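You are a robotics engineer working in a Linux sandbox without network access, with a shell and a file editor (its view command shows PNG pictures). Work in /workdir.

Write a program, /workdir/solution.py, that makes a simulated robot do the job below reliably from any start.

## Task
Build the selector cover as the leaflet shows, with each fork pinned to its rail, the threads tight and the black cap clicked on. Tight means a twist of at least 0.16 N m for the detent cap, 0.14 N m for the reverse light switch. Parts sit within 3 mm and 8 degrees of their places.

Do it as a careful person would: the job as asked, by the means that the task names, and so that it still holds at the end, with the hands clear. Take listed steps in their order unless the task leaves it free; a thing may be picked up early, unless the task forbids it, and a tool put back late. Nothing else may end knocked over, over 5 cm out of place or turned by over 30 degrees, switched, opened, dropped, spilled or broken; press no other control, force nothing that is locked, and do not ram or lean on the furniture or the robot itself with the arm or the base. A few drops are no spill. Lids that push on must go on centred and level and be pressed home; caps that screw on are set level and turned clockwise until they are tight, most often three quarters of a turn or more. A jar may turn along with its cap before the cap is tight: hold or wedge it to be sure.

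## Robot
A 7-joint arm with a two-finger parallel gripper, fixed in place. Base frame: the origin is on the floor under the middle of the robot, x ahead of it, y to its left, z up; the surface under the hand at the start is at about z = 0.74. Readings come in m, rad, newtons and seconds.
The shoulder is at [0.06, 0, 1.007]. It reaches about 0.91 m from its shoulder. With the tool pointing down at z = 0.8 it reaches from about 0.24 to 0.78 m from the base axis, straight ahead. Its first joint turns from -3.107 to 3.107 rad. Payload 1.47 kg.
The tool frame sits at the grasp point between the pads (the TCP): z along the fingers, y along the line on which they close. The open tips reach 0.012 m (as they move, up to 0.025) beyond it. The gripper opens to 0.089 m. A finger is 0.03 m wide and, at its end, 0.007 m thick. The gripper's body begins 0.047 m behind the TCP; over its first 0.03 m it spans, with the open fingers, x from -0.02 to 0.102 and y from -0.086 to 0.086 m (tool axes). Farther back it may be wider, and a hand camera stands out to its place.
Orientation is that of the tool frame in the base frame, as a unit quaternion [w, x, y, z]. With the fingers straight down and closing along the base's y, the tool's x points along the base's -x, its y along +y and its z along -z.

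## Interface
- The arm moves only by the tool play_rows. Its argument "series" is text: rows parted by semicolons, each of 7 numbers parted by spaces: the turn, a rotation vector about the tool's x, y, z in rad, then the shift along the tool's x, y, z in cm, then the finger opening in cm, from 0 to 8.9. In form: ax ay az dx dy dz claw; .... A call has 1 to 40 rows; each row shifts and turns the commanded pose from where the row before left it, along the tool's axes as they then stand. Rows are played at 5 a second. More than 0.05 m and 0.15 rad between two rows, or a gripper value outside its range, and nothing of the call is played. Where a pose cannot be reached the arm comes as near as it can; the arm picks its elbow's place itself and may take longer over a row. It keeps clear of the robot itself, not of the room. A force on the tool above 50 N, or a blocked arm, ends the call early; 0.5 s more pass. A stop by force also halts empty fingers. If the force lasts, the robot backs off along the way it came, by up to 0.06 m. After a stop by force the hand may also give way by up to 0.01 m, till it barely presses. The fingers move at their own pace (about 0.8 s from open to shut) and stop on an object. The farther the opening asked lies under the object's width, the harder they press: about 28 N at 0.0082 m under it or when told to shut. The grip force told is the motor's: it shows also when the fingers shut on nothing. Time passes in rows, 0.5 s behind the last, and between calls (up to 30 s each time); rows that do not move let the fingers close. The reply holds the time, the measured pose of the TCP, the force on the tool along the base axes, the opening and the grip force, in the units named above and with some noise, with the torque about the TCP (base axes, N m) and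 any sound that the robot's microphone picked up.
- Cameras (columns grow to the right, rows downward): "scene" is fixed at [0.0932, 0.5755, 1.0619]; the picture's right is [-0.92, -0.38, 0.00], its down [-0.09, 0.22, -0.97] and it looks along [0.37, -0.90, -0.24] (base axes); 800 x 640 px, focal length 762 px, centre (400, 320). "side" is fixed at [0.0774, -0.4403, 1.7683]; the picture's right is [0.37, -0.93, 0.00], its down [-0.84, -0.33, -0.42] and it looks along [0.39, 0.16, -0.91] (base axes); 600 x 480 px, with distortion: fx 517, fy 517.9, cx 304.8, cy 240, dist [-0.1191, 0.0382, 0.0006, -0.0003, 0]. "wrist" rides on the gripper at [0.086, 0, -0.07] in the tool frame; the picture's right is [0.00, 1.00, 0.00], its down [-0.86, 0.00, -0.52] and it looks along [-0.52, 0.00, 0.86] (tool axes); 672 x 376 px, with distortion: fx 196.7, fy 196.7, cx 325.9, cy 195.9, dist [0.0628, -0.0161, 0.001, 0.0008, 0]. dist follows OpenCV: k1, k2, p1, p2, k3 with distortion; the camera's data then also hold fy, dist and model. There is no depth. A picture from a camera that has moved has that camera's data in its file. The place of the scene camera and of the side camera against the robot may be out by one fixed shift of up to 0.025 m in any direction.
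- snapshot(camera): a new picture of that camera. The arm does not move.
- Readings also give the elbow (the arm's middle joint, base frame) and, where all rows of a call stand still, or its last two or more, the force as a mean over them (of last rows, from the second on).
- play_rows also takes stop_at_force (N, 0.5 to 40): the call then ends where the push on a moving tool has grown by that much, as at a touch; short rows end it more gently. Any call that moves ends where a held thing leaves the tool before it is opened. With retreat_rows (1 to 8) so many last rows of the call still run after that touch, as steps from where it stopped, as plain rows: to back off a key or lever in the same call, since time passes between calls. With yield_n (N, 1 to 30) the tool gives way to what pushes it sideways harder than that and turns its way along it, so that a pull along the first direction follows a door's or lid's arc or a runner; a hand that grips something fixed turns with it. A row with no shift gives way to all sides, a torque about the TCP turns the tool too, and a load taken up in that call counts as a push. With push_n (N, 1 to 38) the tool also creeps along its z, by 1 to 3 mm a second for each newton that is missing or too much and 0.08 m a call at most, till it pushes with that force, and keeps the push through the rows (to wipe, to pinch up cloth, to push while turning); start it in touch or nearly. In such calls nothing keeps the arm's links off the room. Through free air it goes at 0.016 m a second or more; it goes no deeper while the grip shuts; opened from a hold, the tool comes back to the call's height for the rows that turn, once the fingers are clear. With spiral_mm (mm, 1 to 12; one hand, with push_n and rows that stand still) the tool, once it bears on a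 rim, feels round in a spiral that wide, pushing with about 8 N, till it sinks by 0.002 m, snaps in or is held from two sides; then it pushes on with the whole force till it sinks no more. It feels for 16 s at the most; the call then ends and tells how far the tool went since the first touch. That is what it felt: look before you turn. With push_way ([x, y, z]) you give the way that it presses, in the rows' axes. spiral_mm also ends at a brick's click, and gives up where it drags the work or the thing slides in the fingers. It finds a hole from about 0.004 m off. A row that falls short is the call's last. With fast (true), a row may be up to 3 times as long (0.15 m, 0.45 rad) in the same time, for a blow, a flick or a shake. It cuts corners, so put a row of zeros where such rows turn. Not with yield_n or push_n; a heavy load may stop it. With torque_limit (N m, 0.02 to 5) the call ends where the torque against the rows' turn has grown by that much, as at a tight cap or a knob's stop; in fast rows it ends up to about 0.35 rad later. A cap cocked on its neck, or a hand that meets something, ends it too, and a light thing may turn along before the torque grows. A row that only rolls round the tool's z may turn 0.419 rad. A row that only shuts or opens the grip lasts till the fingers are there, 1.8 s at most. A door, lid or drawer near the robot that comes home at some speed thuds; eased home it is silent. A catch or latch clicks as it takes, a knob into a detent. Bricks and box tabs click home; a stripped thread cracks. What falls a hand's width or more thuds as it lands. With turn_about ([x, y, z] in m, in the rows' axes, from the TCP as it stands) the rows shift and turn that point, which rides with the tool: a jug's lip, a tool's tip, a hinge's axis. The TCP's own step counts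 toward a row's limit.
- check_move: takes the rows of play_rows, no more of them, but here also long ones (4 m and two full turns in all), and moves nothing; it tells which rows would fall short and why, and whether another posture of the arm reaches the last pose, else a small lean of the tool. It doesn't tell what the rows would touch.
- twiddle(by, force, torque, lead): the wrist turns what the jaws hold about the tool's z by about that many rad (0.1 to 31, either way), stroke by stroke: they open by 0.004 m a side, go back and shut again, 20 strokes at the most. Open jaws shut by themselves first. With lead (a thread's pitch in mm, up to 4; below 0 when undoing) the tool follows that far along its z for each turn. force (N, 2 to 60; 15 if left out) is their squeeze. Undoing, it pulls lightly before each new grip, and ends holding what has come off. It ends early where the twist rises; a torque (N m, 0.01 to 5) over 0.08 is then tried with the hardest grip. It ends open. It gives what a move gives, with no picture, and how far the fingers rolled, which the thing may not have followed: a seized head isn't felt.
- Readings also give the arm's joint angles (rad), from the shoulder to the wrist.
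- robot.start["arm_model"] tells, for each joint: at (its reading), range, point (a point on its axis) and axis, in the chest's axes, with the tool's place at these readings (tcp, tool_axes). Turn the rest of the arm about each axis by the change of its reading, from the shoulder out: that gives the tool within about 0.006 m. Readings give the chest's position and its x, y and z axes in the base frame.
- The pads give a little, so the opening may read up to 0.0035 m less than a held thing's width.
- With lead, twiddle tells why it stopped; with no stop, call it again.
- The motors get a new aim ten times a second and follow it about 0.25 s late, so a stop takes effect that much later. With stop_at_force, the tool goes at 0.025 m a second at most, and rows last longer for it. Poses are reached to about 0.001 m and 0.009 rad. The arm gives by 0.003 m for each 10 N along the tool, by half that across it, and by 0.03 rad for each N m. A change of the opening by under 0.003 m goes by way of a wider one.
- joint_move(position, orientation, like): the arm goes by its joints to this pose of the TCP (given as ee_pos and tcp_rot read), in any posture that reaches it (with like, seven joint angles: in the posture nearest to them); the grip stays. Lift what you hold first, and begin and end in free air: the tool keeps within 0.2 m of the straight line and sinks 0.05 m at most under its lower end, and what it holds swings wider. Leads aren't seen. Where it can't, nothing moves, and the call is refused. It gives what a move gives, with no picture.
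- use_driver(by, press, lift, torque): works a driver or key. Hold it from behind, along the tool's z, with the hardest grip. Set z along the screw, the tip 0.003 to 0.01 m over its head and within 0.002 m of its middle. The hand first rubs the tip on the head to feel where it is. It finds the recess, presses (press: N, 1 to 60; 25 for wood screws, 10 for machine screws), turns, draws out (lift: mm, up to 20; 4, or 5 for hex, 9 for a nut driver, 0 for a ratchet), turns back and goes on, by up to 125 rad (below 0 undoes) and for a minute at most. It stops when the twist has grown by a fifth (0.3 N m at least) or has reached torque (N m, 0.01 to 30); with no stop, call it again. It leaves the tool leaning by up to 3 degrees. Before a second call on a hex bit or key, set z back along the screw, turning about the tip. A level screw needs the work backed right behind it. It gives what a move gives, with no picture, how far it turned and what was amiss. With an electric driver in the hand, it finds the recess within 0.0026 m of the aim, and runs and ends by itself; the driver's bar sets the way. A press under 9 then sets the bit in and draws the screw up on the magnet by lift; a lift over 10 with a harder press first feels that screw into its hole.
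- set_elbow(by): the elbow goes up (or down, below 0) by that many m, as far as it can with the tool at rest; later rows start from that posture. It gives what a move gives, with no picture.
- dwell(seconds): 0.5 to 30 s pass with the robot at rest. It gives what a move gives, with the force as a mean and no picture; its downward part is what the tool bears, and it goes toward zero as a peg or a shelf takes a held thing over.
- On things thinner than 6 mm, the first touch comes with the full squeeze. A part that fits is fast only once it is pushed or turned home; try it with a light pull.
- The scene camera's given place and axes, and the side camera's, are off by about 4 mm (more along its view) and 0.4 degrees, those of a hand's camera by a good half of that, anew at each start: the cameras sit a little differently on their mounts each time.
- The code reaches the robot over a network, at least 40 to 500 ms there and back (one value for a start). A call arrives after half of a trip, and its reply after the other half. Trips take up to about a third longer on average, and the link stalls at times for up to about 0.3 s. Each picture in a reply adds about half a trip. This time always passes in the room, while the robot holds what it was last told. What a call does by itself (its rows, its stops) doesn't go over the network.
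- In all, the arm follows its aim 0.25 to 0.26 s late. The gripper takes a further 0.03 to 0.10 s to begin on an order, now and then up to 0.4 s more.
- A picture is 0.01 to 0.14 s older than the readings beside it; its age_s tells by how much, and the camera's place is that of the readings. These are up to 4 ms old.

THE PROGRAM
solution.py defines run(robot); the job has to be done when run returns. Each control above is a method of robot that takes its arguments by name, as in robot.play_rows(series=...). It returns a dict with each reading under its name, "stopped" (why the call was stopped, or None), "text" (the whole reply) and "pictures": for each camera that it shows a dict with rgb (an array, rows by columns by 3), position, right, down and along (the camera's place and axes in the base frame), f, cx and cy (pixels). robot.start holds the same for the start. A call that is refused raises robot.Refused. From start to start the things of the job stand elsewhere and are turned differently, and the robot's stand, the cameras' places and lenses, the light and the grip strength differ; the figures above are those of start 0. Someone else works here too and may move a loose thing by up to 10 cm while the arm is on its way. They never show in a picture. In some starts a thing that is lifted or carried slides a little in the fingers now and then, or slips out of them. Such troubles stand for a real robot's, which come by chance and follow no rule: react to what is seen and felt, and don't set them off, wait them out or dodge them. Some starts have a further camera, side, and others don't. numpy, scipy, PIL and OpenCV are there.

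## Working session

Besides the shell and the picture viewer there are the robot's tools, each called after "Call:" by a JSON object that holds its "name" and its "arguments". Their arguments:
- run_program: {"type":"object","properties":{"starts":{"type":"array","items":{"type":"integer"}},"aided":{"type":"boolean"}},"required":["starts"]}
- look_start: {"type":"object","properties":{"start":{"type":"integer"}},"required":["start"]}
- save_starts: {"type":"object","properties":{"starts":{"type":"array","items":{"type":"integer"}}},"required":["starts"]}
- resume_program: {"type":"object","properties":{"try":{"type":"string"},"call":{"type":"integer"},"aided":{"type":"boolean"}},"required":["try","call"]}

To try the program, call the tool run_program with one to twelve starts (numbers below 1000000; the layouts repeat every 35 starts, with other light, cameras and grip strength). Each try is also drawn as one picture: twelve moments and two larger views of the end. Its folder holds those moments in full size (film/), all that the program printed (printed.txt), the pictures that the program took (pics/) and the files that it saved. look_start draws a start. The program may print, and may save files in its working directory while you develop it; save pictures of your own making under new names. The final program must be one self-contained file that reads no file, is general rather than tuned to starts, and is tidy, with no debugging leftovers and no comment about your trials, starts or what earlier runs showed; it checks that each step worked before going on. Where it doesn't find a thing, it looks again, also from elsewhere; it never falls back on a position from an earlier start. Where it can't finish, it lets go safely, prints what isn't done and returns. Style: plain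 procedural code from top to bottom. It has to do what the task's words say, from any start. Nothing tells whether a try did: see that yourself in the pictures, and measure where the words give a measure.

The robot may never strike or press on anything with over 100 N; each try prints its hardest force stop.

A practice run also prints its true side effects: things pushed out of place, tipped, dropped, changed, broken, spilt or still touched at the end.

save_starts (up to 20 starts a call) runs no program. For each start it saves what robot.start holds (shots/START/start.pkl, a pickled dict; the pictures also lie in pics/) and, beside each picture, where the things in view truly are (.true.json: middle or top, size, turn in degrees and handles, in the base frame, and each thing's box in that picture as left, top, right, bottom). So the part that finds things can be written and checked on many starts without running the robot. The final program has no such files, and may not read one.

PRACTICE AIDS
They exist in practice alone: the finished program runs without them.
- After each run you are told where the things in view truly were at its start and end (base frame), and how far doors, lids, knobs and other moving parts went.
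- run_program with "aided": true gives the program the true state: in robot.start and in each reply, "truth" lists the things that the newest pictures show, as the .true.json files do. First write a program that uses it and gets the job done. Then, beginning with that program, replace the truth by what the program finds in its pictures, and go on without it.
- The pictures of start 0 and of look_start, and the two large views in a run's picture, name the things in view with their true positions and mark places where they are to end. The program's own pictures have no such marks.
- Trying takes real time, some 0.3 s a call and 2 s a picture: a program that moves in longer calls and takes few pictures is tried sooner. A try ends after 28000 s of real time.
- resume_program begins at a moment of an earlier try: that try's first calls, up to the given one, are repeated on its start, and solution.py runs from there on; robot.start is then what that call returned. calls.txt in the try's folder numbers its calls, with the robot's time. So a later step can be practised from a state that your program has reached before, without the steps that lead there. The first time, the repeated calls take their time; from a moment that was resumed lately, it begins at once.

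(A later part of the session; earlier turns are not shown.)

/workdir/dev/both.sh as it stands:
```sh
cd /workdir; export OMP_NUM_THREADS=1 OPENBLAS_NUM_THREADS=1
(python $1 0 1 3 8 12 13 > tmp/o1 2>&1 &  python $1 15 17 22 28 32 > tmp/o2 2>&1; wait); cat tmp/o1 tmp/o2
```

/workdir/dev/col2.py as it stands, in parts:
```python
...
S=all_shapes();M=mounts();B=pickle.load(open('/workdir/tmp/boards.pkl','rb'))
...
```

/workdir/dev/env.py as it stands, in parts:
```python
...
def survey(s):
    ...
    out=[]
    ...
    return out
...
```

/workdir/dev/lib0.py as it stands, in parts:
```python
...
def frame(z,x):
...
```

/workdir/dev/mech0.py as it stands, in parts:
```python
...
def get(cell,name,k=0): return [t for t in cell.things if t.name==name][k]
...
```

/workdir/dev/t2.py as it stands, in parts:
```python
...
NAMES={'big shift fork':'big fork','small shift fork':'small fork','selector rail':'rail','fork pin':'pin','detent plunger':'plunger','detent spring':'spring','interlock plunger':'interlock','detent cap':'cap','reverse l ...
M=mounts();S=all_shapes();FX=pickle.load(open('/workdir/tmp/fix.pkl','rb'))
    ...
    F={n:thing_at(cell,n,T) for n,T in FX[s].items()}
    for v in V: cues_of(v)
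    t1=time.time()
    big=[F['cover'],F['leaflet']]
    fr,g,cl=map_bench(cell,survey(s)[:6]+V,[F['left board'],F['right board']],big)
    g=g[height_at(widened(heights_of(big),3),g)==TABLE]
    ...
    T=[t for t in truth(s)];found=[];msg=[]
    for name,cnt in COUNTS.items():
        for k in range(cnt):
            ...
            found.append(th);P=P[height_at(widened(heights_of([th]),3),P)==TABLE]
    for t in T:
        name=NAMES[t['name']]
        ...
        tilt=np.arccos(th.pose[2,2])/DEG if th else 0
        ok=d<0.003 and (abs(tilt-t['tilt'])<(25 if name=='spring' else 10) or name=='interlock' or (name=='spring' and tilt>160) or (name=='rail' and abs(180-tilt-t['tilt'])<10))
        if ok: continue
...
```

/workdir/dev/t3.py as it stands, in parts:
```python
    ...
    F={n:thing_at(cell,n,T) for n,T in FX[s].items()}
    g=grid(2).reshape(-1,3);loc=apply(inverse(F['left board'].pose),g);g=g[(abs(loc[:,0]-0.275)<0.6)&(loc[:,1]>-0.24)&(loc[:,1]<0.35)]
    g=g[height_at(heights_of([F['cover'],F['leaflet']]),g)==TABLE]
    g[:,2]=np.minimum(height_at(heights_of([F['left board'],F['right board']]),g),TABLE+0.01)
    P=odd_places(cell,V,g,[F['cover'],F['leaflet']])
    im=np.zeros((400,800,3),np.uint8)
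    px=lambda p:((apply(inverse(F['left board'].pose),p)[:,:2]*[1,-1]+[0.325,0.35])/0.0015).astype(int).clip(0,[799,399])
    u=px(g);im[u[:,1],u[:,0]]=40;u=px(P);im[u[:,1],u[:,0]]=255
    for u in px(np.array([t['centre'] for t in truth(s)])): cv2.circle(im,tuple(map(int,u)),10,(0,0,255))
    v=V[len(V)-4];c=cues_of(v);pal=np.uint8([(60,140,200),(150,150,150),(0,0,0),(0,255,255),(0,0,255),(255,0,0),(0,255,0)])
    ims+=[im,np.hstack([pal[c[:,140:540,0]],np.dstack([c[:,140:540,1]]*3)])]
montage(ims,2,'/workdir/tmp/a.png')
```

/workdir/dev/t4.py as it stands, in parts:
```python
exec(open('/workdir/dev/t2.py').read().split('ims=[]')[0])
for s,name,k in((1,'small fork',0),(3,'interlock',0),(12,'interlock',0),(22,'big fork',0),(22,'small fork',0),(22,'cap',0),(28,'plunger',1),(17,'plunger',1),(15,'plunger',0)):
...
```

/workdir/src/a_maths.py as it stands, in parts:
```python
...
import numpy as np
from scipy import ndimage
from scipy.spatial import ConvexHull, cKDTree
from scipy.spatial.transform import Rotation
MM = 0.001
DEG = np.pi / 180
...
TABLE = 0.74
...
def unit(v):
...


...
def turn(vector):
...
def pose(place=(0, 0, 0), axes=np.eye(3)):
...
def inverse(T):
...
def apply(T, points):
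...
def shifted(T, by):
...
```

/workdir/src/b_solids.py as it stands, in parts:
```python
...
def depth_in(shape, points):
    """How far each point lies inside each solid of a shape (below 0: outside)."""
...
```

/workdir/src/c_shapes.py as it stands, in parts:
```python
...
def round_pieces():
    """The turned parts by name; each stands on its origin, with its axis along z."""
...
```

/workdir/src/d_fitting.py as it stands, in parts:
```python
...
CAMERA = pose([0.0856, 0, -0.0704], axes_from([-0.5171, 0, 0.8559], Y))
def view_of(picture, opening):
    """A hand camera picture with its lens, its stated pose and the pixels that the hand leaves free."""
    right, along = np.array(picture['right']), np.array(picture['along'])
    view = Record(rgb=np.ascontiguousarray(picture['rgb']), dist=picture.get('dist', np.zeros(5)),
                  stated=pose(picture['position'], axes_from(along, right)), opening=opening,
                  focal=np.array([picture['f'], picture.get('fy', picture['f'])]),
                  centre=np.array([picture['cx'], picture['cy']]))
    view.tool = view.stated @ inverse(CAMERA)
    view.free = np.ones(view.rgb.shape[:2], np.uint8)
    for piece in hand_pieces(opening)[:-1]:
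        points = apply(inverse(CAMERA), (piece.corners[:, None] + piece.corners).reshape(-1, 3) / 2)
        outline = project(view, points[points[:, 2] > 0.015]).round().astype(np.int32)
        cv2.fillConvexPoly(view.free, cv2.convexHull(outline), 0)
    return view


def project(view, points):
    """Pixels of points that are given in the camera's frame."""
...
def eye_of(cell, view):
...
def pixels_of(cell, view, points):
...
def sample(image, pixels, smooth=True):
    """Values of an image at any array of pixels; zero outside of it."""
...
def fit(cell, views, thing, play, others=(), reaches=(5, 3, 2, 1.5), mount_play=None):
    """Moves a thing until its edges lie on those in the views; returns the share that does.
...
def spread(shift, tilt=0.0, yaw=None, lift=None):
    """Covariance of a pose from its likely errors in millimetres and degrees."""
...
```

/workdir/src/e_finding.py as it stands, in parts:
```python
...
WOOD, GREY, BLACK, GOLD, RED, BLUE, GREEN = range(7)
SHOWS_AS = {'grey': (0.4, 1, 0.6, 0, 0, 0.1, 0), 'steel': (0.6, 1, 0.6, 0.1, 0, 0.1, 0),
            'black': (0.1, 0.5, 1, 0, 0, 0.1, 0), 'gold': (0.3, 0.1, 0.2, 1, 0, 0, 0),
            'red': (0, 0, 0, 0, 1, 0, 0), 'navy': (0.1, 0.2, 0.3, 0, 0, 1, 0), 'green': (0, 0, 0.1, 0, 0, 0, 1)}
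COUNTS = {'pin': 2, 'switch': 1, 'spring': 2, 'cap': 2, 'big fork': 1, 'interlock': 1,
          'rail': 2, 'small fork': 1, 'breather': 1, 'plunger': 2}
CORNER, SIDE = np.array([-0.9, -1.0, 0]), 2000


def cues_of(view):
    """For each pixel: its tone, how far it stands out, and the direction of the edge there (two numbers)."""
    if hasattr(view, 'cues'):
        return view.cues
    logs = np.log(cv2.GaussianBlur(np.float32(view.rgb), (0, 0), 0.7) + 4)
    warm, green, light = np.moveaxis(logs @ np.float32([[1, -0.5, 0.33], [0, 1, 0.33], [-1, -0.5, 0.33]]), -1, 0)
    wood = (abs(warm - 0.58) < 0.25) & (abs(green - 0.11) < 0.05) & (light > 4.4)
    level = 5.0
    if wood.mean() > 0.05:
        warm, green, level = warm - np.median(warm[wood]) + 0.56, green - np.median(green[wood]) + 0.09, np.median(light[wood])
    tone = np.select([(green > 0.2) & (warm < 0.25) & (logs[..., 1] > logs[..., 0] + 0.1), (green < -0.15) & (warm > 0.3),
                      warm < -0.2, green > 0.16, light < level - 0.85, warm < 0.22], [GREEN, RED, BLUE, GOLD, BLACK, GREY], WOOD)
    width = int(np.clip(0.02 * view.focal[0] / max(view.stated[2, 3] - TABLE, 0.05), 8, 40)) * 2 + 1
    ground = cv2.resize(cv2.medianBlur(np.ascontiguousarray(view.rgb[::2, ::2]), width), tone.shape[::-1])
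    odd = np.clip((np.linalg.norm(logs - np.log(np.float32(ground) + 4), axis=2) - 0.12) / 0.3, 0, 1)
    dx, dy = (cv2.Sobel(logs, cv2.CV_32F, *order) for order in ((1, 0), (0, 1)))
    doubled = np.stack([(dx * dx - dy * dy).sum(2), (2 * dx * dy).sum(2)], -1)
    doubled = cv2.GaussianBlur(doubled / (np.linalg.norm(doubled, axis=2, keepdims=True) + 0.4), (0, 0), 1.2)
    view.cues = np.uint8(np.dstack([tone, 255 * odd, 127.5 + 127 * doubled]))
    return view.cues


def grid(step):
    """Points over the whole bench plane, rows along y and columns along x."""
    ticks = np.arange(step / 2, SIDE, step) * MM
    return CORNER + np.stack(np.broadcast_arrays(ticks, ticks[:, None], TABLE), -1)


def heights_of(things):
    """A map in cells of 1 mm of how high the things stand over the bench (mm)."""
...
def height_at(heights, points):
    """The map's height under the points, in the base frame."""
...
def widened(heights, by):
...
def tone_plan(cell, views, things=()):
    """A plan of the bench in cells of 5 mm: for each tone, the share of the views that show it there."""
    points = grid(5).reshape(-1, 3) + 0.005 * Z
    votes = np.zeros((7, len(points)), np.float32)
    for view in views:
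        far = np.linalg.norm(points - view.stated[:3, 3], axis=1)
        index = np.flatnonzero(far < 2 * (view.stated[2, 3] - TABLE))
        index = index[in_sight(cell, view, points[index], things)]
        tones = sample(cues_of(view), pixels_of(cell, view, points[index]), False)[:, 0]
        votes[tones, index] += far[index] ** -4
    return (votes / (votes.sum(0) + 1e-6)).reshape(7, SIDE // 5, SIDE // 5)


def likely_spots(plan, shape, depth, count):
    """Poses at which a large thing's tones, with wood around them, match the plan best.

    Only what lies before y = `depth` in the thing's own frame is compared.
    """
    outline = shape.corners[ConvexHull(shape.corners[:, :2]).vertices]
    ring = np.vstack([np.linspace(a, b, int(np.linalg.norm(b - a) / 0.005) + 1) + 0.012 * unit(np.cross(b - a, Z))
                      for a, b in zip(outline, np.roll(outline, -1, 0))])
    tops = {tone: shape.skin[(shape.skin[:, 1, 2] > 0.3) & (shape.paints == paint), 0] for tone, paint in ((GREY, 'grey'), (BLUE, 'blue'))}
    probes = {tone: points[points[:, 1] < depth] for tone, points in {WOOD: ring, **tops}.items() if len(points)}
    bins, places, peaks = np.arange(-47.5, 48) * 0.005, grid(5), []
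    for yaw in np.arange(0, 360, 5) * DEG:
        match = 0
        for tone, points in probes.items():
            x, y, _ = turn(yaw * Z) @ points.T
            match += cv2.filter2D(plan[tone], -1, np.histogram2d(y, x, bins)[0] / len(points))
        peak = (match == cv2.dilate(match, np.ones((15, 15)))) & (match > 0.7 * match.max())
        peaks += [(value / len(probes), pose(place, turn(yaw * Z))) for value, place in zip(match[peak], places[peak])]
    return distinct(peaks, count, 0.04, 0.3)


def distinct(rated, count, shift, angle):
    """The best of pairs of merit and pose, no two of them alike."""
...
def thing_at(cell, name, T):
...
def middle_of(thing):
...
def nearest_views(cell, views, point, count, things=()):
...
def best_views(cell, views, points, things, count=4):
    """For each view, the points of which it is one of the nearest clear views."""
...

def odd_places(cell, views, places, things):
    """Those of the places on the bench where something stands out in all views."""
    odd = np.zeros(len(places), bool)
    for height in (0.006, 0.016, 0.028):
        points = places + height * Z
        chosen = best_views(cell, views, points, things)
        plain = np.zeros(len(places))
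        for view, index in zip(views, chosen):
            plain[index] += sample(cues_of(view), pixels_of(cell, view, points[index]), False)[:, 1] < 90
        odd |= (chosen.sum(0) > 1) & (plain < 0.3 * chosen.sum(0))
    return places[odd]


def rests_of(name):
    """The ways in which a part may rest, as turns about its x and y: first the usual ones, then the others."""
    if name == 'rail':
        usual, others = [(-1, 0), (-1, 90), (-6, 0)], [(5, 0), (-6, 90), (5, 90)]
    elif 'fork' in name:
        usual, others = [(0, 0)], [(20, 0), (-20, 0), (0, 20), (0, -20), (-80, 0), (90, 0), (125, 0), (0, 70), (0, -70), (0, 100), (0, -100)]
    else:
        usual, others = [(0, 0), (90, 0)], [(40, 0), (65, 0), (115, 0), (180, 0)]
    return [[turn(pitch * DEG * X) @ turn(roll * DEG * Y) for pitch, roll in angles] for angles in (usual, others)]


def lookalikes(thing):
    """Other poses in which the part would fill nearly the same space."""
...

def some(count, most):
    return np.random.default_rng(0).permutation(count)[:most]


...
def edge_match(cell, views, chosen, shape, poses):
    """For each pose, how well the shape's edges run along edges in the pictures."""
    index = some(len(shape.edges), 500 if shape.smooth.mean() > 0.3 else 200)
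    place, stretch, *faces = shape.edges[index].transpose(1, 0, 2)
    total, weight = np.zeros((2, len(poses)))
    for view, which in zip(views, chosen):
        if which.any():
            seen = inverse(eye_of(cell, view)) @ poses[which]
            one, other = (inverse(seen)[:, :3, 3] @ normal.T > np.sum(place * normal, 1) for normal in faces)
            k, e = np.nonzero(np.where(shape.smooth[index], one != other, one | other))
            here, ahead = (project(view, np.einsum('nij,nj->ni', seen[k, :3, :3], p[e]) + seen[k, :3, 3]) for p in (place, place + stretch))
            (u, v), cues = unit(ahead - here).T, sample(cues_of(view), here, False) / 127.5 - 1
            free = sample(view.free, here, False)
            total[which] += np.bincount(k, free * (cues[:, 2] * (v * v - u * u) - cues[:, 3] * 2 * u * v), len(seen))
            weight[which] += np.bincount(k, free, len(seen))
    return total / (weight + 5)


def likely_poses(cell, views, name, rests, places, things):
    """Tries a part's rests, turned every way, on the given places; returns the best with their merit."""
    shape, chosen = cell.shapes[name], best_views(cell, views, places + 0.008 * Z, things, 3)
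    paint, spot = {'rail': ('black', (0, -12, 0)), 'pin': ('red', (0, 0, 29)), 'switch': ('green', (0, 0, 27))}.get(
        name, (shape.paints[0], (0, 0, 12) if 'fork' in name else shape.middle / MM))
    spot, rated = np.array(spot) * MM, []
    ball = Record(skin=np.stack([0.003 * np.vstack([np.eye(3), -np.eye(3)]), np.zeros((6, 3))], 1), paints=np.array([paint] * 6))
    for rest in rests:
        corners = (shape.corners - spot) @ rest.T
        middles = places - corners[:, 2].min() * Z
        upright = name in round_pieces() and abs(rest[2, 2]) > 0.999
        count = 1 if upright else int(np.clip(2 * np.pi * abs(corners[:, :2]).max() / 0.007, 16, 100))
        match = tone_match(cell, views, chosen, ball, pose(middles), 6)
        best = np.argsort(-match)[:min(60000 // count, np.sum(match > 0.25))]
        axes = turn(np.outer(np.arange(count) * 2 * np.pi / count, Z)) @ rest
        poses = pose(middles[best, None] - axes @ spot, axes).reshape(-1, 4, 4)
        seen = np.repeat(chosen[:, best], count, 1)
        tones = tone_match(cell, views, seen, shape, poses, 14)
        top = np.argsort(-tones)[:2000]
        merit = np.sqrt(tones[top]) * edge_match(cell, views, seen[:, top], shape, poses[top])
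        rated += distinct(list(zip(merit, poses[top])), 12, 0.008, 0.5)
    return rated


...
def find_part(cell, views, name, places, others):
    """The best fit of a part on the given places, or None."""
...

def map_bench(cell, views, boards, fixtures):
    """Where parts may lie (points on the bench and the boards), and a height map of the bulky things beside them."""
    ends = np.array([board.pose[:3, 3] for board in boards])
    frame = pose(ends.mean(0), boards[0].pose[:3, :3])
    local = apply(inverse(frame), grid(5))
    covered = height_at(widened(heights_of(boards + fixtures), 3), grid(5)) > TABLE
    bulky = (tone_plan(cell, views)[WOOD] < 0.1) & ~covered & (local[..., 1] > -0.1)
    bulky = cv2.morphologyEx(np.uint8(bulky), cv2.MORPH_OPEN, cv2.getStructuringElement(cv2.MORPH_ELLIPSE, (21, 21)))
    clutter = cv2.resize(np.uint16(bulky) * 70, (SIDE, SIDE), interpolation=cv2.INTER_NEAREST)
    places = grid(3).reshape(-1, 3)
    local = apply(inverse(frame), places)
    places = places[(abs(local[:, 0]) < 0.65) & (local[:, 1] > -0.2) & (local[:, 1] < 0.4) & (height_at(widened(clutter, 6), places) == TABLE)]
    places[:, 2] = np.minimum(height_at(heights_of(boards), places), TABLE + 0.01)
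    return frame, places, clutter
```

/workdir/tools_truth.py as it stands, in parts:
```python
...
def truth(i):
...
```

View /workdir/tmp/a.png

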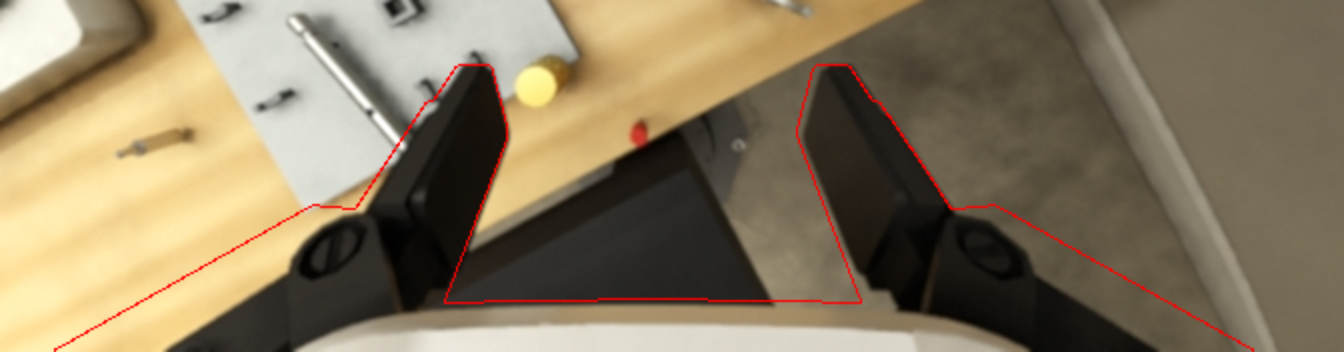

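```bash
cd /workdir; python - <<'E'
p='/workdir/src/d_fitting.py';s=open(p).read()
s=s.replace("""        points = apply(inverse(CAMERA), (piece.corners[:, None] + piece.corners).reshape(-1, 3) / 2)
        outline = project(view, points[points[:, 2] > 0.015]).round().astype(np.int32)
        cv2.fillConvexPoly(view.free, cv2.convexHull(outline), 0)
    return view
""","""        draw(view, view.free, apply(inverse(CAMERA), piece.corners), 0)
    return view


def draw(view, canvas, corners, value):
    \"\"\"Fills the outline of a convex piece whose corners are given in the camera's frame.\"\"\"
    if len(corners) < 20:
        corners = np.linspace(corners[:, None], corners[None], 9).reshape(-1, 3)
    ahead = corners[corners[:, 2] > 0.015]
    if len(ahead):
        cv2.fillConvexPoly(canvas, cv2.convexHull(project(view, ahead).round().astype(np.int32)), value)
""")
open(p,'w').write(s)
p='/workdir/src/e_finding.py';s=open(p).read()
a=s.index('def cues_of');b=s.index('def grid(')
s=s[:a]+'''def logs_of(view):
    return np.log(cv2.GaussianBlur(np.float32(view.rgb), (0, 0), 0.7) + 4)


def tones_of(view):
    """The tone of each pixel, with the wood of the bench as the measure of light and colour cast."""
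    if not hasattr(view, 'tones'):
        logs = logs_of(view)
        warm, green, light = np.moveaxis(logs @ np.float32([[1, -0.5, 0.33], [0, 1, 0.33], [-1, -0.5, 0.33]]), -1, 0)
        wood, level = (abs(warm - 0.58) < 0.25) & (abs(green - 0.11) < 0.05) & (light > 4.4), 5.0
        if wood.mean() > 0.05:
            warm, green, level = warm - np.median(warm[wood]) + 0.56, green - np.median(green[wood]) + 0.09, np.median(light[wood])
        tests = {GREEN: (green > 0.2) & (logs[..., 1] > logs[..., 0] + 0.2), RED: (green < -0.15) & (warm > 0.3),
                 BLUE: warm < -0.2, GOLD: green > 0.16, BLACK: light < level - 0.85, GREY: warm < 0.22}
        view.tones = np.uint8(np.select(list(tests.values()), list(tests), WOOD))
    return view.tones


def backdrop_of(cell, view):
    """What each pixel would show without the parts: 0 the bench, 1 a board's face, 2 something else."""
    backdrop, back = np.zeros_like(view.free), inverse(eye_of(cell, view))
    for thing in cell.boards + cell.large:
        for k, piece in enumerate(thing.shape.solids):
            draw(view, backdrop, apply(back @ thing.pose, piece.corners), 2)
            if k == 0 and 'board' in thing.name:
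                draw(view, backdrop, apply(back @ thing.pose, piece.corners[piece.corners[:, 2] > 0]), 1)
    return np.where(cv2.dilate(np.uint8((backdrop == 2) | (view.free == 0)), np.ones((5, 5))), 2, backdrop)


def cues_of(cell, view):
    """For each pixel: its tone, how far it stands out from the backdrop, and the direction of the edge there."""
    if not hasattr(view, 'cues'):
        logs, tones, backdrop = logs_of(view), tones_of(view), backdrop_of(cell, view)
        odd = np.full(tones.shape, UNSURE / 255)
        for surface, tone in enumerate((WOOD, GREY)):
            plain = np.dstack([logs, np.ones_like(logs[..., 0])]) * ((backdrop == surface) & (tones == tone))[..., None]
            plain = cv2.GaussianBlur(cv2.resize(plain, None, fx=1 / 8, fy=1 / 8, interpolation=cv2.INTER_AREA), (0, 0), 3)
            ground = cv2.resize(plain[..., :3] / (plain[..., 3:] + 1e-9), tones.shape[::-1])
            apart = np.linalg.norm(logs - ground, axis=2) + 0.3 * (tones != tone)
            odd = np.where(backdrop == surface, np.clip((apart - 0.2) / 0.3, 0, 1), odd)
        dx, dy = (cv2.Sobel(logs, cv2.CV_32F, *order) for order in ((1, 0), (0, 1)))
        doubled = np.stack([(dx * dx - dy * dy).sum(2), (2 * dx * dy).sum(2)], -1)
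        doubled = cv2.GaussianBlur(doubled / (np.linalg.norm(doubled, axis=2, keepdims=True) + 0.4), (0, 0), 1.2)
        view.cues = np.uint8(np.dstack([tones, np.round(255 * odd), 127.5 + 127 * doubled]))
    return view.cues


'''+s[b:]
s=s.replace("CORNER, SIDE =","UNSURE = 101\nCORNER, SIDE =")
s=s.replace("tones = sample(cues_of(view), pixels_of(cell, view, points[index]), False)[:, 0]","tones = sample(tones_of(view), pixels_of(cell, view, points[index]), False)")
s=s.replace("cues_of(view)","cues_of(cell, view)")
s=s.replace("""        plain = np.zeros(len(places))
        for view, index in zip(views, chosen):
            plain[index] += sample(cues_of(cell, view), pixels_of(cell, view, points[index]), False)[:, 1] < 90
        odd |= (chosen.sum(0) > 1) & (plain < 0.3 * chosen.sum(0))
""","""        votes = np.zeros(len(places))
        for view, index in zip(views, chosen):
            seen = sample(cues_of(cell, view), pixels_of(cell, view, points[index]), False)[:, 1]
            votes[index] += np.select([seen > UNSURE, seen < UNSURE], [1, -1.5])
        odd |= votes > 1
""")
s=s.replace("""            free = sample(view.free, here, False)
            total[which] += np.bincount(k, free * (cues[:, 2] * (v * v - u * u) - cues[:, 3] * 2 * u * v), len(seen))
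            weight[which] += np.bincount(k, free, len(seen))
""","""            length = sample(view.free, here, False) * np.minimum(np.linalg.norm(ahead - here, axis=1), 3)
            total[which] += np.bincount(k, length * np.maximum(cues[:, 2] * (v * v - u * u) - cues[:, 3] * 2 * u * v, -0.1), len(seen))
            weight[which] += np.bincount(k, length, len(seen))
""")
s=s.replace("count = 1 if upright else","count = (12 if name == 'switch' else 1) if upright else")
s=s.replace("np.sum(match > 0.25))]","np.sum(match > 0.08 * match.max(initial=0) + 0.05))]")
s=s.replace("""    places[:, 2] = np.minimum(height_at(heights_of(boards), places), TABLE + 0.01)
    return frame, places, clutter
""","""    over, near = (height_at(widened(heights_of(boards), by), places) > TABLE for by in (0, 12))
    return frame, np.vstack([places[~over], places[near] + 0.01 * Z]), clutter
""")
s=s.replace("def map_bench(cell, views, boards, fixtures):","def map_bench(cell, views):").replace("in boards]","in cell.boards]").replace("boards[0].pose","cell.boards[0].pose").replace("heights_of(boards + fixtures)","heights_of(cell.boards + cell.large)").replace("heights_of(boards)","heights_of(cell.boards)")
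open(p,'w').write(s)
p='/workdir/dev/t2.py';s=open(p).read()
s=s.replace("    for v in V: cues_of(v)\n","    cell.large=[F['cover'],F['leaflet']];cell.boards=[F['left board'],F['right board']]\n    for v in V: cues_of(cell,v)\n").replace("+V,[F['left board'],F['right board']],big)","+V)")
a=s.index("    for name,cnt in");b=s.index("    for t in T:")
s=s[:a]+'''    for least in (0.5,0.35):
      for name,cnt in COUNTS.items():
        for k in range(cnt-sum(t.name==name for t in found)):
            th=find_part(cell,V,name,P,big+found)
            if th is None or th.merit<least: break
            found.append(th);P=P[height_at(widened(heights_of([th]),3),P)==TABLE]
'''+s[b:]
s=s.replace("ok=d<0.003","ok=d<(0.005 if name=='rail' else 0.003)")
open(p,'w').write(s)
E
bash dev/both.sh dev/t2.py
```

```text
0 6762 t 1.4 2.5 48.0 
    pin tilt 90/0 d 432 m 0.74 | true m 0.16 odd 2 views [0.27, 0.27, 0.27, 0.27]
    small fork tilt 0/0 d 1000 m 0.00 | true m 0.62 odd 1 views [0.21, 0.23, 0.23, 0.25]
1 9043 t 0.9 1.5 42.9 
    rail tilt 4/177 d 729 m 0.68 | true m 0.37 odd 5 views [0.34, 0.44]
    plunger tilt 0/35 d 452 m 0.40 | true m 0.60 odd 2 views [0.21, 0.22, 0.26, 0.26]
    small fork tilt 0/0 d 1000 m 0.00 | true m 0.60 odd 2 views [0.3, 0.35]
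    plunger tilt 0/67 d 271 m 0.35 | true m 0.63 odd 2 views [0.22, 0.23, 0.26, 0.26]
3 6189 t 1.2 1.5 44.2 
    rail tilt 5/0 d 1000 m 0.00 | true m 0.60 odd 2 views [0.22, 0.24, 0.26, 0.28]
    plunger tilt 0/1 d 191 m 0.59 | true m 0.00 odd 32 views [0.22]
    small fork tilt 0/0 d 1000 m 0.00 | true m 0.61 odd 1 views [0.21, 0.23, 0.23, 0.24]
    rail tilt 5/0 d 1000 m 0.00 | true m 0.63 odd 1 views [0.23, 0.25, 0.25, 0.26]
8 6016 t 1.5 2.3 50.8 
    big fork tilt 65/74 d 4 m 0.40 | true m 0.20 odd 1 views [0.21, 0.22, 0.25, 0.26]
    plunger tilt 0/1 d 483 m 0.60 | true m 0.63 odd 1 views [0.22, 0.24, 0.28]
    small fork tilt 0/0 d 1000 m 0.00 | true m 0.58 odd 2 views [0.21, 0.23, 0.27, 0.32]
12 4652 t 1.1 1.8 53.6 
    big fork tilt 0/0 d 1000 m 0.00 | true m 0.00 odd 1 views [0.31]
    plunger tilt 0/1 d 758 m 0.63 | true m 0.56 odd 2 views [0.22, 0.22, 0.26, 0.27]
    interlock tilt 0/0 d 1000 m 0.00 | true m 0.69 odd 2 views [0.23, 0.24, 0.25, 0.25]
    cap tilt 0/0 d 167 m 0.71 | true m 0.00 odd 2 views []
13 6262 t 1.6 2.3 63.3 
    rail tilt 1/90 d 583 m 0.56 | true m 0.69 odd 2 views [0.23, 0.24]
    small fork tilt 0/0 d 1000 m 0.00 | true m 0.62 odd 1 views [0.24, 0.26, 0.28, 0.33]
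15 6590 t 1.4 2.3 57.1 
    plunger tilt 0/0 d 1000 m 0.00 | true m 0.50 odd 1 views [0.3, 0.32, 0.32, 0.39]
    small fork tilt 0/0 d 1000 m 0.00 | true m 0.54 odd 2 views [0.29, 0.29, 0.34, 0.34]
    rail tilt 0/173 d 8 m 0.43 | true m 0.46 odd 1 views [0.28, 0.29, 0.31, 0.31]
    plunger tilt 90/0 d 1000 m 0.00 | true m 0.30 odd 2 views [0.32, 0.34, 0.35, 0.39]
    spring tilt 0/10 d 4 m 0.55 | true m 0.46 odd 2 views [0.3, 0.3, 0.31, 0.31]
    breather tilt 35/97 d 2 m 0.55 | true m 0.49 odd 2 views [0.29, 0.31, 0.31, 0.33]
17 6913 t 1.0 1.8 32.7 
    plunger tilt 0/0 d 607 m 0.64 | true m 0.55 odd 2 views [0.27, 0.29, 0.3, 0.31]
    small fork tilt 20/69 d 673 m 0.45 | true m 0.35 odd 2 views [0.31, 0.32, 0.35, 0.39]
    breather tilt 0/10 d 0 m 0.57 | true m 0.57 odd 2 views [0.34, 0.35, 0.38, 0.4]
22 6790 t 1.1 1.9 33.4 
    plunger tilt 0/0 d 270 m 0.64 | true m 0.68 odd 2 views [0.21, 0.21, 0.26, 0.3]
    small fork tilt 0/0 d 1000 m 0.00 | true m 0.66 odd 2 views [0.25, 0.3, 0.36]
    cap tilt 0/88 d 522 m 0.37 | true m 0.54 odd 1 views [0.22, 0.22, 0.22, 0.27]
28 6597 t 1.0 1.6 49.1 
    rail tilt 1/1 d 577 m 0.66 | true m 0.62 odd 2 views [0.26, 0.26]
    small fork tilt 19/0 d 1000 m 0.00 | true m 0.30 odd 1 views [0.2, 0.22, 0.26, 0.27]
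32 7178 t 0.9 1.4 40.1 
    rail tilt 1/6 d 223 m 0.36 | true m 0.59 odd 1 views [0.23, 0.26, 0.26, 0.27]
    small fork tilt 0/74 d 662 m 0.45 | true m 0.65 odd 2 views [0.22, 0.22, 0.23, 0.28]
```

```bash
cd /workdir; python - <<'E'
p='/workdir/dev/t3.py';s=open(p).read()
a=s.index("    g=grid(2)");b=s.index("    P=odd_places")
s=s[:a]+"""    cell.large=[F['cover'],F['leaflet']];cell.boards=[F['left board'],F['right board']]
    fr,g,cl=map_bench(cell,survey(s)[:6]+V);g=g[height_at(widened(heights_of(cell.large),3),g)==TABLE]
"""+s[b:]
s=s.replace("cues_of(v)","cues_of(cell,v)").replace("im[u[:,1],u[:,0]]=255","im[u[:,1],u[:,0]]=255;im=cv2.dilate(im,np.ones((2,2)))").replace("V[len(V)-4]","V[2]").replace("pal[c[:,140:540,0]]","v.rgb[:,140:540,::-1]")
open(p,'w').write(s)
E
python dev/t3.py 1 8
```

```text
(no output)
```

View /workdir/tmp/a.png

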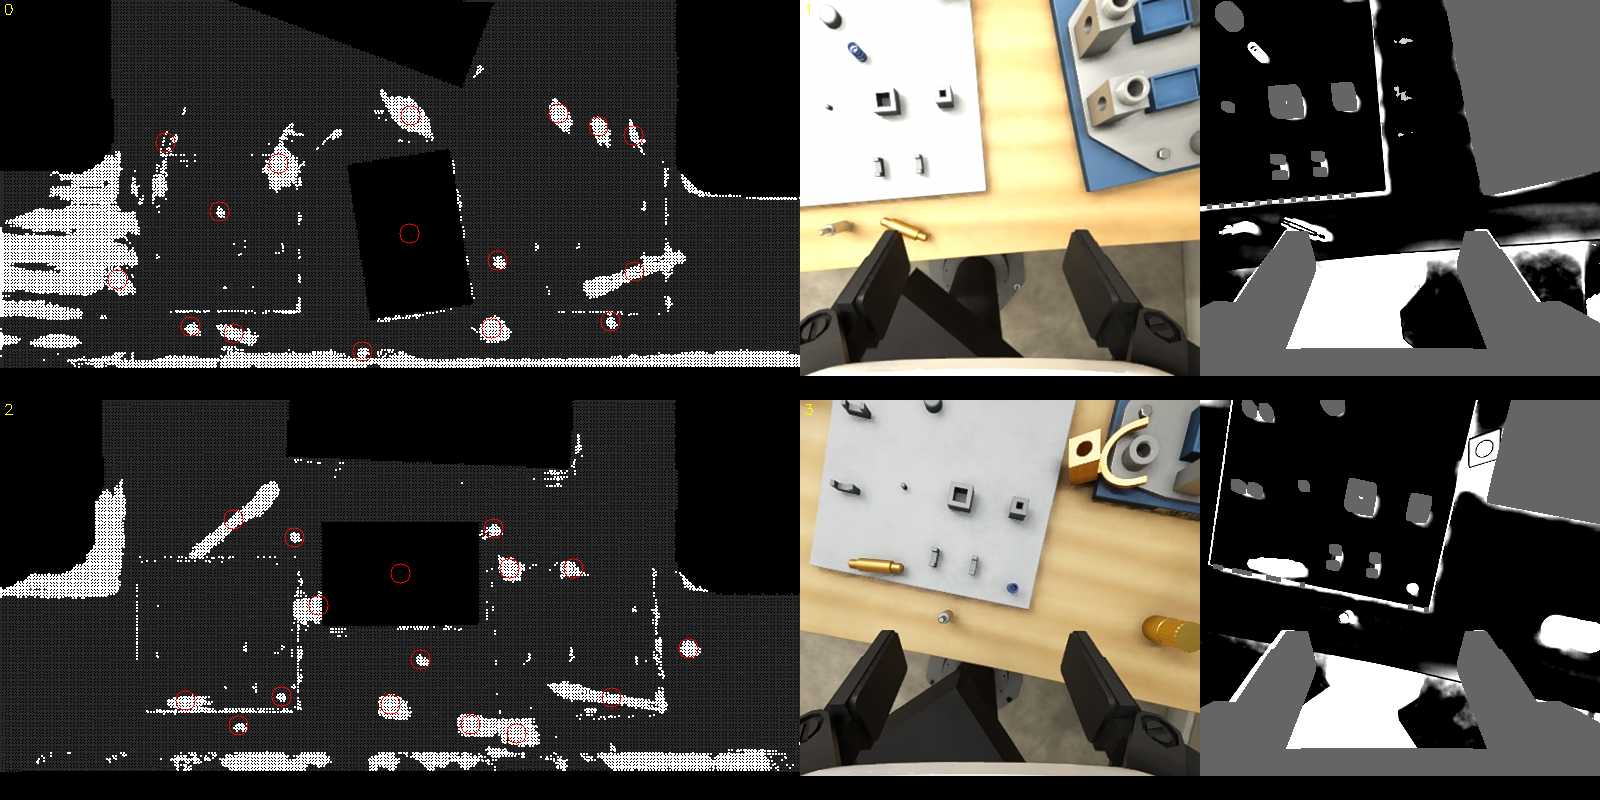

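```bash
cd /workdir; python - <<'E'
p='/workdir/src/e_finding.py';s=open(p).read()
a=s.index('def odd_places');b=s.index('def rests_of')
s=s[:a]+'''def odd_patches(cell, views, places, things):
    """Small groups of the places where something stands out, each with its views and the paints that show there."""
    odd, shows = np.zeros(len(places), bool), np.zeros((len(places), len(SHOWS_AS)))
    table = np.array(list(SHOWS_AS.values())).T
    for height in (0.006, 0.016, 0.028):
        points = places + height * Z
        chosen = best_views(cell, views, points, things)
        votes, paints = np.zeros(len(places)), np.zeros_like(shows)
        for view, index in zip(views, chosen):
            tone, seen = sample(cues_of(cell, view), pixels_of(cell, view, points[index]), False).T[:2]
            votes[index] += np.select([seen > UNSURE, seen < UNSURE], [1, -1.5])
            paints[index] += table[tone]
        odd |= votes > 1
        shows = np.maximum(shows, paints / np.maximum(chosen.sum(0), 1)[:, None])
    places, shows, patches = places[odd], shows[odd], []
    _, numbers, sizes = np.unique(places[:, :2] // 0.024, axis=0, return_inverse=True, return_counts=True)
    for number in np.flatnonzero(sizes > 2):
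        group = places[numbers == number]
        near = nearest_views(cell, views, group.mean(0) + 0.01 * Z, 3, things)
        if len(near) > 1:
            patches.append(Record(places=group, views=near, shows=dict(zip(SHOWS_AS, shows[numbers == number].max(0)))))
    return patches


'''+s[b:]
a=s.index('def some(');b=s.index('def map_bench')
s=s[:a]+'''def cues_near(cell, view, pixels, moves):
    """The cues at each of the pixels, moved by each of the moves."""
    height, width = view.free.shape
    starts = np.int32(np.clip(pixels, 0, [width - 1, height - 1]).round() @ [1, width])
    packed = cues_of(cell, view).view(np.uint32).take(starts[..., None] + np.int32(moves.round() @ [1, width]), mode='clip')
    return packed[..., None].view(np.uint8)


def match(cell, views, shape, poses, shifts):
    """How well the views show a shape's paints, and its edges, for each pose moved by each small shift."""
    mixed = np.random.default_rng(0).permutation
    spots, index = mixed(len(shape.skin))[:30], mixed(len(shape.edges))[:450 if shape.smooth.mean() > 0.3 else 180]
    core = shape.skin[spots, 0] - 0.0015 * shape.skin[spots, 1]
    table = np.array([SHOWS_AS[paint] for paint in shape.paints[spots]], np.float32)
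    place, stretch, *faces = shape.edges[index].transpose(1, 0, 2)
    middle = apply(poses.mean(0), shape.middle)
    paints, edges, outline = 0, 0, 5
    for view in views:
        seen = inverse(eye_of(cell, view)) @ poses
        moves = pixels_of(cell, view, middle + shifts) - pixels_of(cell, view, middle)
        inner, starts, ends = (points @ seen[:, :3, :3].transpose(0, 2, 1) + seen[:, None, :3, 3] for points in (core, place, place + stretch))
        cues = cues_near(cell, view, project(view, inner), moves)
        paints += np.mean(table[np.arange(len(core))[:, None], cues[..., 0]] * (cues[..., 1] + np.float32(85)), 1) / 340
        one, other = (inverse(seen)[:, :3, 3] @ normal.T > np.sum(place * normal, 1) for normal in faces)
        k, e = np.nonzero(np.where(shape.smooth[index], one != other, one | other))
        here, ahead = project(view, starts[k, e]), project(view, ends[k, e])
        (u, v), length = unit(ahead - here).T, sample(view.free, here, False) * np.minimum(np.linalg.norm(ahead - here, axis=1), 3)
        cues = cues_near(cell, view, here, moves)
        for channel, weight in ((2, v * v - u * u), (3, -2 * u * v)):
            sums = sparse.csr_array((np.float32(weight * length / 127), (k, np.arange(len(k)))), (len(poses), len(k)))
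            edges += sums @ (cues[..., channel] - np.float32(127))
        outline += np.bincount(k, length, len(poses))[:, None]
    return paints / len(views), edges / outline


def best_match(cell, views, shape, poses, shifts):
    paints, edges = match(cell, views, shape, poses, shifts)
    merit = np.sqrt(paints) * edges
    row, column = np.unravel_index(merit.argmax(), merit.shape)
    return merit.max(), shifted(poses[row], shifts[column])


def likely_poses(cell, name, rests, patches):
    """Tries a part's rests, turned every way, on each patch; returns the best poses with their merit."""
    shape, rated = cell.shapes[name], []
    paint, spot = {'rail': ('black', (0, -12, 0)), 'pin': ('red', (0, 0, 29)), 'switch': ('green', (0, 0, 27))}.get(
        name, (shape.paints[0], (0, 0, 12) if 'fork' in name else shape.middle / MM))
    spot = np.array(spot) * MM
    for rest in rests:
        corners = (shape.corners - spot) @ rest.T
        upright = name in round_pieces() and abs(rest[2, 2]) > 0.999
        count = (12 if name == 'switch' else 1) if upright else int(np.clip(2 * np.pi * abs(corners[:, :2]).max() / 0.007, 16, 100))
        axes = turn(np.outer(np.arange(count) * 2 * np.pi / count, Z)) @ rest
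        poses = pose(-axes @ spot - corners[:, 2].min() * Z, axes)
        for patch in patches:
            if patch.shows[paint] > 0.45:
                middle = patch.places.mean(0)
                rated.append(best_match(cell, patch.views, shape, shifted(poses, middle), patch.places - middle))
    return rated


def jiggled(cell, views, shape, T):
    """The best of small shifts and turns of a pose, with its merit."""
    shifts, turns = np.random.default_rng(0).normal(0, 0.0018, (2, 40, 3)) * (np.arange(40) > 0)[:, None]
    return best_match(cell, views, shape, T @ pose(shape.middle, turn(1.5 * turns / shape.radius)) @ pose(-shape.middle), shifts)


def weigh(cell, views, thing, others, play):
    """Fits a part to its nearest views and rates it; `merit` is 0.45 or more where it is right."""
    near = nearest_views(cell, views, middle_of(thing), 4, others)
    thing.merit = thing.evidence = 0
    support = fit(cell, near, thing, play, others, reaches=(4, 3, 2, 1.5)) if len(near) > 1 else 0
    if support:
        thing.merit = support * np.sqrt(match(cell, near, thing.shape, thing.pose[None], np.zeros((1, 3)))[0].item())
        thing.evidence = (support - 0.3) * thing.outline / len(near)
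    return thing.merit


def overlap(one, other):
    """Whether a good share of the smaller of two things lies within the other, or hard by it."""
    small, large = sorted((one, other), key=lambda thing: thing.shape.radius)
    points = apply(inverse(large.pose) @ small.pose, small.shape.skin[::5, 0])
    return np.mean(depth_in(large.shape, points).max(1) > -0.001) > 0.3


def fits_of(cell, views, name, rests, patches, others):
    """Fits a part to the likeliest poses that other things leave free."""
    shape, rated, things = cell.shapes[name], [], []
    for _, T in distinct(likely_poses(cell, name, rests, patches), 16, 0.008, 0.5):
        near = nearest_views(cell, views, apply(T, shape.middle), 3, others)
        if near and not any(overlap(thing_at(cell, name, T), other) for other in others):
            rated.append(jiggled(cell, near, shape, T))
    for _, T in distinct(rated, 5, 0.008, 0.5):
        thing = thing_at(cell, name, T)
        if weigh(cell, views, thing, others, spread(3, 12)) > 0.3:
            twins = [thing_at(cell, name, T) for T in lookalikes(thing)]
            twins = [twin for twin in twins if weigh(cell, views, twin, others, spread(3, 12)) > 0.8 * thing.merit]
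            things.append(max([thing] + twins, key=lambda twin: twin.evidence))
    return things


def find_parts(cell, views, places, wanted, others):
    """Finds as many of the wanted parts (a list of names) on the places as it can."""
    wanted, found, fits = list(wanted), [], []
    patches = odd_patches(cell, views, places[height_at(widened(heights_of(others), 2), places) <= places[:, 2]], others)
    for stage, least in ((0, 0.5), (1, 0.5), (None, 0.36)):
        for name in [name for name in COUNTS if name in wanted]:
            if stage is not None:
                fits += fits_of(cell, views, name, rests_of(name)[stage], patches, others + found)
            for thing in sorted(fits, key=lambda thing: -thing.merit):
                if thing.name == name and name in wanted and thing.merit > least and not any(overlap(thing, other) for other in found):
                    wanted.remove(name)
                    found.append(thing)
            taken = widened(heights_of(found), 6)
            patches = [patch for patch in patches if np.mean(height_at(taken, patch.places) > TABLE) < 0.8]
    return found


'''+s[b:]
s=s.replace("apart = np.linalg.norm(logs - ground, axis=2) + 0.3 * (tones != tone)","apart = np.linalg.norm(logs - ground, axis=2) + 0.2 * (tones != tone)")
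s=s.replace("height_at(widened(clutter, 6), places)","height_at(widened(clutter, 12), places)")
s=s.replace("view.cues = np.uint8(np.dstack([tones, np.round(255 * odd), 127.5 + 127 * doubled]))","view.cues = np.uint8(np.dstack([tones, 255 * odd, 127 + 127 * doubled]).round())")
open(p,'w').write(s)
p='/workdir/src/a_maths.py';s=open(p).read()
s=s.replace("from scipy import ndimage\n","from scipy import sparse\n").replace("ConvexHull, cKDTree","ConvexHull");open(p,'w').write(s)
p='/workdir/dev/t2.py';s=open(p).read()
a=s.index("    g=g[height_at");b=s.index("    for t in T:")
s=s[:a]+'''    t2=time.time();T=truth(s);msg=[];n0=0;P0=g
    found=find_parts(cell,V,g,[n for n,c in COUNTS.items() for _ in range(c)],big)
'''+s[b:]
open(p,'w').write(s)
E
bash dev/both.sh dev/t2.py
```

```text
0 0 t 1.4 1.0 57.8 
    small fork tilt 0/0 d 1000 m 0.00 | true m 0.62 odd 1 views [0.21, 0.23, 0.23, 0.25]
1 0 t 1.5 1.0 59.9 
    rail tilt 4/2 d 729 m 0.67 | true m 0.37 odd 2 views [0.34, 0.44]
3 0 t 1.6 1.1 39.5 
    plunger tilt 0/1 d 191 m 0.58 | true m 0.00 odd 2 views [0.22]
8 0 t 1.3 0.7 21.7 
12 0 t 0.9 0.6 28.5 
    big fork tilt 0/0 d 1000 m 0.00 | true m 0.00 odd 1 views [0.31]
    interlock tilt 0/0 d 1000 m 0.00 | true m 0.69 odd 2 views [0.23, 0.24, 0.25, 0.25]
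    cap tilt 0/0 d 167 m 0.77 | true m 0.00 odd 2 views []
13 0 t 1.1 0.6 23.1 
15 0 t 1.4 0.9 55.5 
    rail tilt 2/0 d 1000 m 0.00 | true m 0.59 odd 2 views [0.3, 0.31, 0.33, 0.34]
    plunger tilt 0/89 d 698 m 0.51 | true m 0.48 odd 1 views [0.3, 0.32, 0.32, 0.39]
    rail tilt 0/0 d 1000 m 0.00 | true m 0.47 odd 1 views [0.28, 0.29, 0.31, 0.31]
    spring tilt 0/9 d 3 m 0.49 | true m 0.46 odd 2 views [0.3, 0.3, 0.31, 0.31]
    breather tilt 35/97 d 2 m 0.54 | true m 0.49 odd 2 views [0.29, 0.31, 0.31, 0.33]
17 0 t 1.6 1.1 58.9 
    rail tilt 6/178 d 6 m 0.53 | true m 0.68 odd 2 views [0.28, 0.31, 0.32, 0.33]
    plunger tilt 0/0 d 607 m 0.64 | true m 0.54 odd 2 views [0.27, 0.29, 0.3, 0.31]
    small fork tilt 20/62 d 673 m 0.46 | true m 0.35 odd 2 views [0.31, 0.32, 0.35, 0.39]
22 0 t 1.4 0.9 48.8 
    pin tilt 90/66 d 6 m 0.54 | true m 0.22 odd 1 views [0.22, 0.22, 0.26, 0.28]
28 0 t 1.4 0.7 31.5 
32 0 t 0.9 0.6 32.2 
    rail tilt 1/8 d 215 m 0.38 | true m 0.57 odd 1 views [0.23, 0.26, 0.26, 0.27]
    rail tilt 0/8 d 1025 m 0.38 | true m 0.63 odd 2 views [0.22, 0.24, 0.24, 0.27]
```

```bash
cd /workdir; cat > dev/t4.py <<'E'
exec(open('/workdir/dev/t2.py').read().split('ims=[]')[0])
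for s,name in((0,'small fork'),(12,'interlock'),(32,'rail'),(15,'rail'),(17,'plunger')):
    cell=Record(mount=M[s][0],shapes=S);V=[v for v in survey(s) if v.tag=='low']
    F={n:thing_at(cell,n,T) for n,T in FX[s].items()};big=cell.large=[F['cover'],F['leaflet']];cell.boards=[F['left board'],F['right board']]
    fr,g,cl=map_bench(cell,survey(s)[:6]+V);t0=time.time()
    PP=odd_patches(cell,V,g[height_at(widened(heights_of(big),2),g)<=g[:,2]],big);t1=time.time()
    r=distinct(likely_poses(cell,name,rests_of(name)[0],PP),16,0.008,0.5);print(s,name,len(PP),'%.1f %.1f'%(t1-t0,time.time()-t1),np.round([m for m,_ in r],2))
    for t in [t for t in truth(s) if NAMES[t['name']]==name and t['tilt']<5]:
        R=turn(t['yaw']*DEG*Z)@(turn(np.pi/2*Y) if name=='interlock' else np.eye(3));u=thing_at(cell,name,pose(np.array(t['centre'])-R@S[name].middle,R));weigh(cell,V,u,big,spread(3,12))
        spot=apply(u.pose,np.array((0,0,12) if 'fork' in name else (0,-12,0) if name=='rail' else S[name].middle/MM)*MM)
        p=min(PP,key=lambda p:np.linalg.norm((p.places-spot)[:,:2],axis=1).min())
        print('   true',np.round([x.item() for x in match(cell,p.views,u.shape,u.pose[None],np.zeros((1,3)))],2),'place off',(p.places[np.linalg.norm((p.places-spot)[:,:2],axis=1).argmin()]-spot).round(4),'shows %.2f %.2f'%(p.shows['black'],p.shows['gold']),'local',np.round([m for m,_ in likely_poses(cell,name,rests_of(name)[0],[p])],2),'pitch %.1f'%(np.arcsin(u.pose[2,1])/DEG),'rank',[k for k,(m,T) in enumerate(r) if np.linalg.norm(apply(T,u.shape.middle)-middle_of(u))<0.01])
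E
python dev/t4.py
```

```text
0 small fork 240 2.6 1.2 [0.18 0.17 0.16 0.16 0.15 0.14 0.14 0.13 0.13 0.13 0.13 0.13 0.12 0.12 0.11 0.11]
   true [0.73 0.35] place off [-0.0001  0.0001 -0.0122] shows 0.88 0.25 local [0.18] pitch -0.1 rank [0]
12 interlock 214 2.3 0.6 [0.28 0.26 0.23 0.23 0.22 0.22 0.19 0.19 0.19 0.18 0.18 0.17 0.17 0.15 0.15 0.15]
   true [0.91 0.2 ] place off [ 0.0013 -0.0013 -0.0072] shows 0.30 1.00 local [0.07 0.17] pitch 0.4 rank [11]
32 rail 284 2.6 11.3 [0.28 0.28 0.27 0.27 0.27 0.27 0.27 0.27 0.27 0.26 0.26 0.26 0.26 0.26 0.25 0.25]
   true [0.5  0.33] place off [-0.0008 -0.0015 -0.0095] shows 1.00 0.45 local [0.21 0.21 0.15] pitch -1.3 rank []
   true [0.76 0.32] place off [ 0.0008 -0.0003 -0.0163] shows 1.00 0.45 local [0.18 0.16 0.19] pitch 0.2 rank []
15 rail 248 2.8 8.7 [0.19 0.19 0.19 0.18 0.18 0.18 0.18 0.18 0.17 0.17 0.17 0.17 0.16 0.16 0.16 0.16]
   true [0.6 0.2] place off [-0.0008 -0.0008 -0.0174] shows 1.00 0.30 local [0.14 0.17 0.14] pitch 2.5 rank [2, 3, 10, 14]
   true [0.7  0.19] place off [-0.0001 -0.0011 -0.0119] shows 0.88 0.17 local [0.15 0.18 0.14] pitch -1.0 rank []
17 plunger 253 2.6 1.6 [0.24 0.23 0.21 0.2  0.2  0.2  0.19 0.19 0.18 0.17 0.17 0.17 0.16 0.16 0.16 0.16]
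   true [0.49 0.21] place off [-0.0011  0.0014 -0.0192] shows 0.50 0.30 local [0.11 0.09] pitch -0.7 rank []
   true [0.67 0.31] place off [ 0.0005  0.0004 -0.0188] shows 0.75 0.30 local [0.24 0.12] pitch -0.2 rank [0]
```

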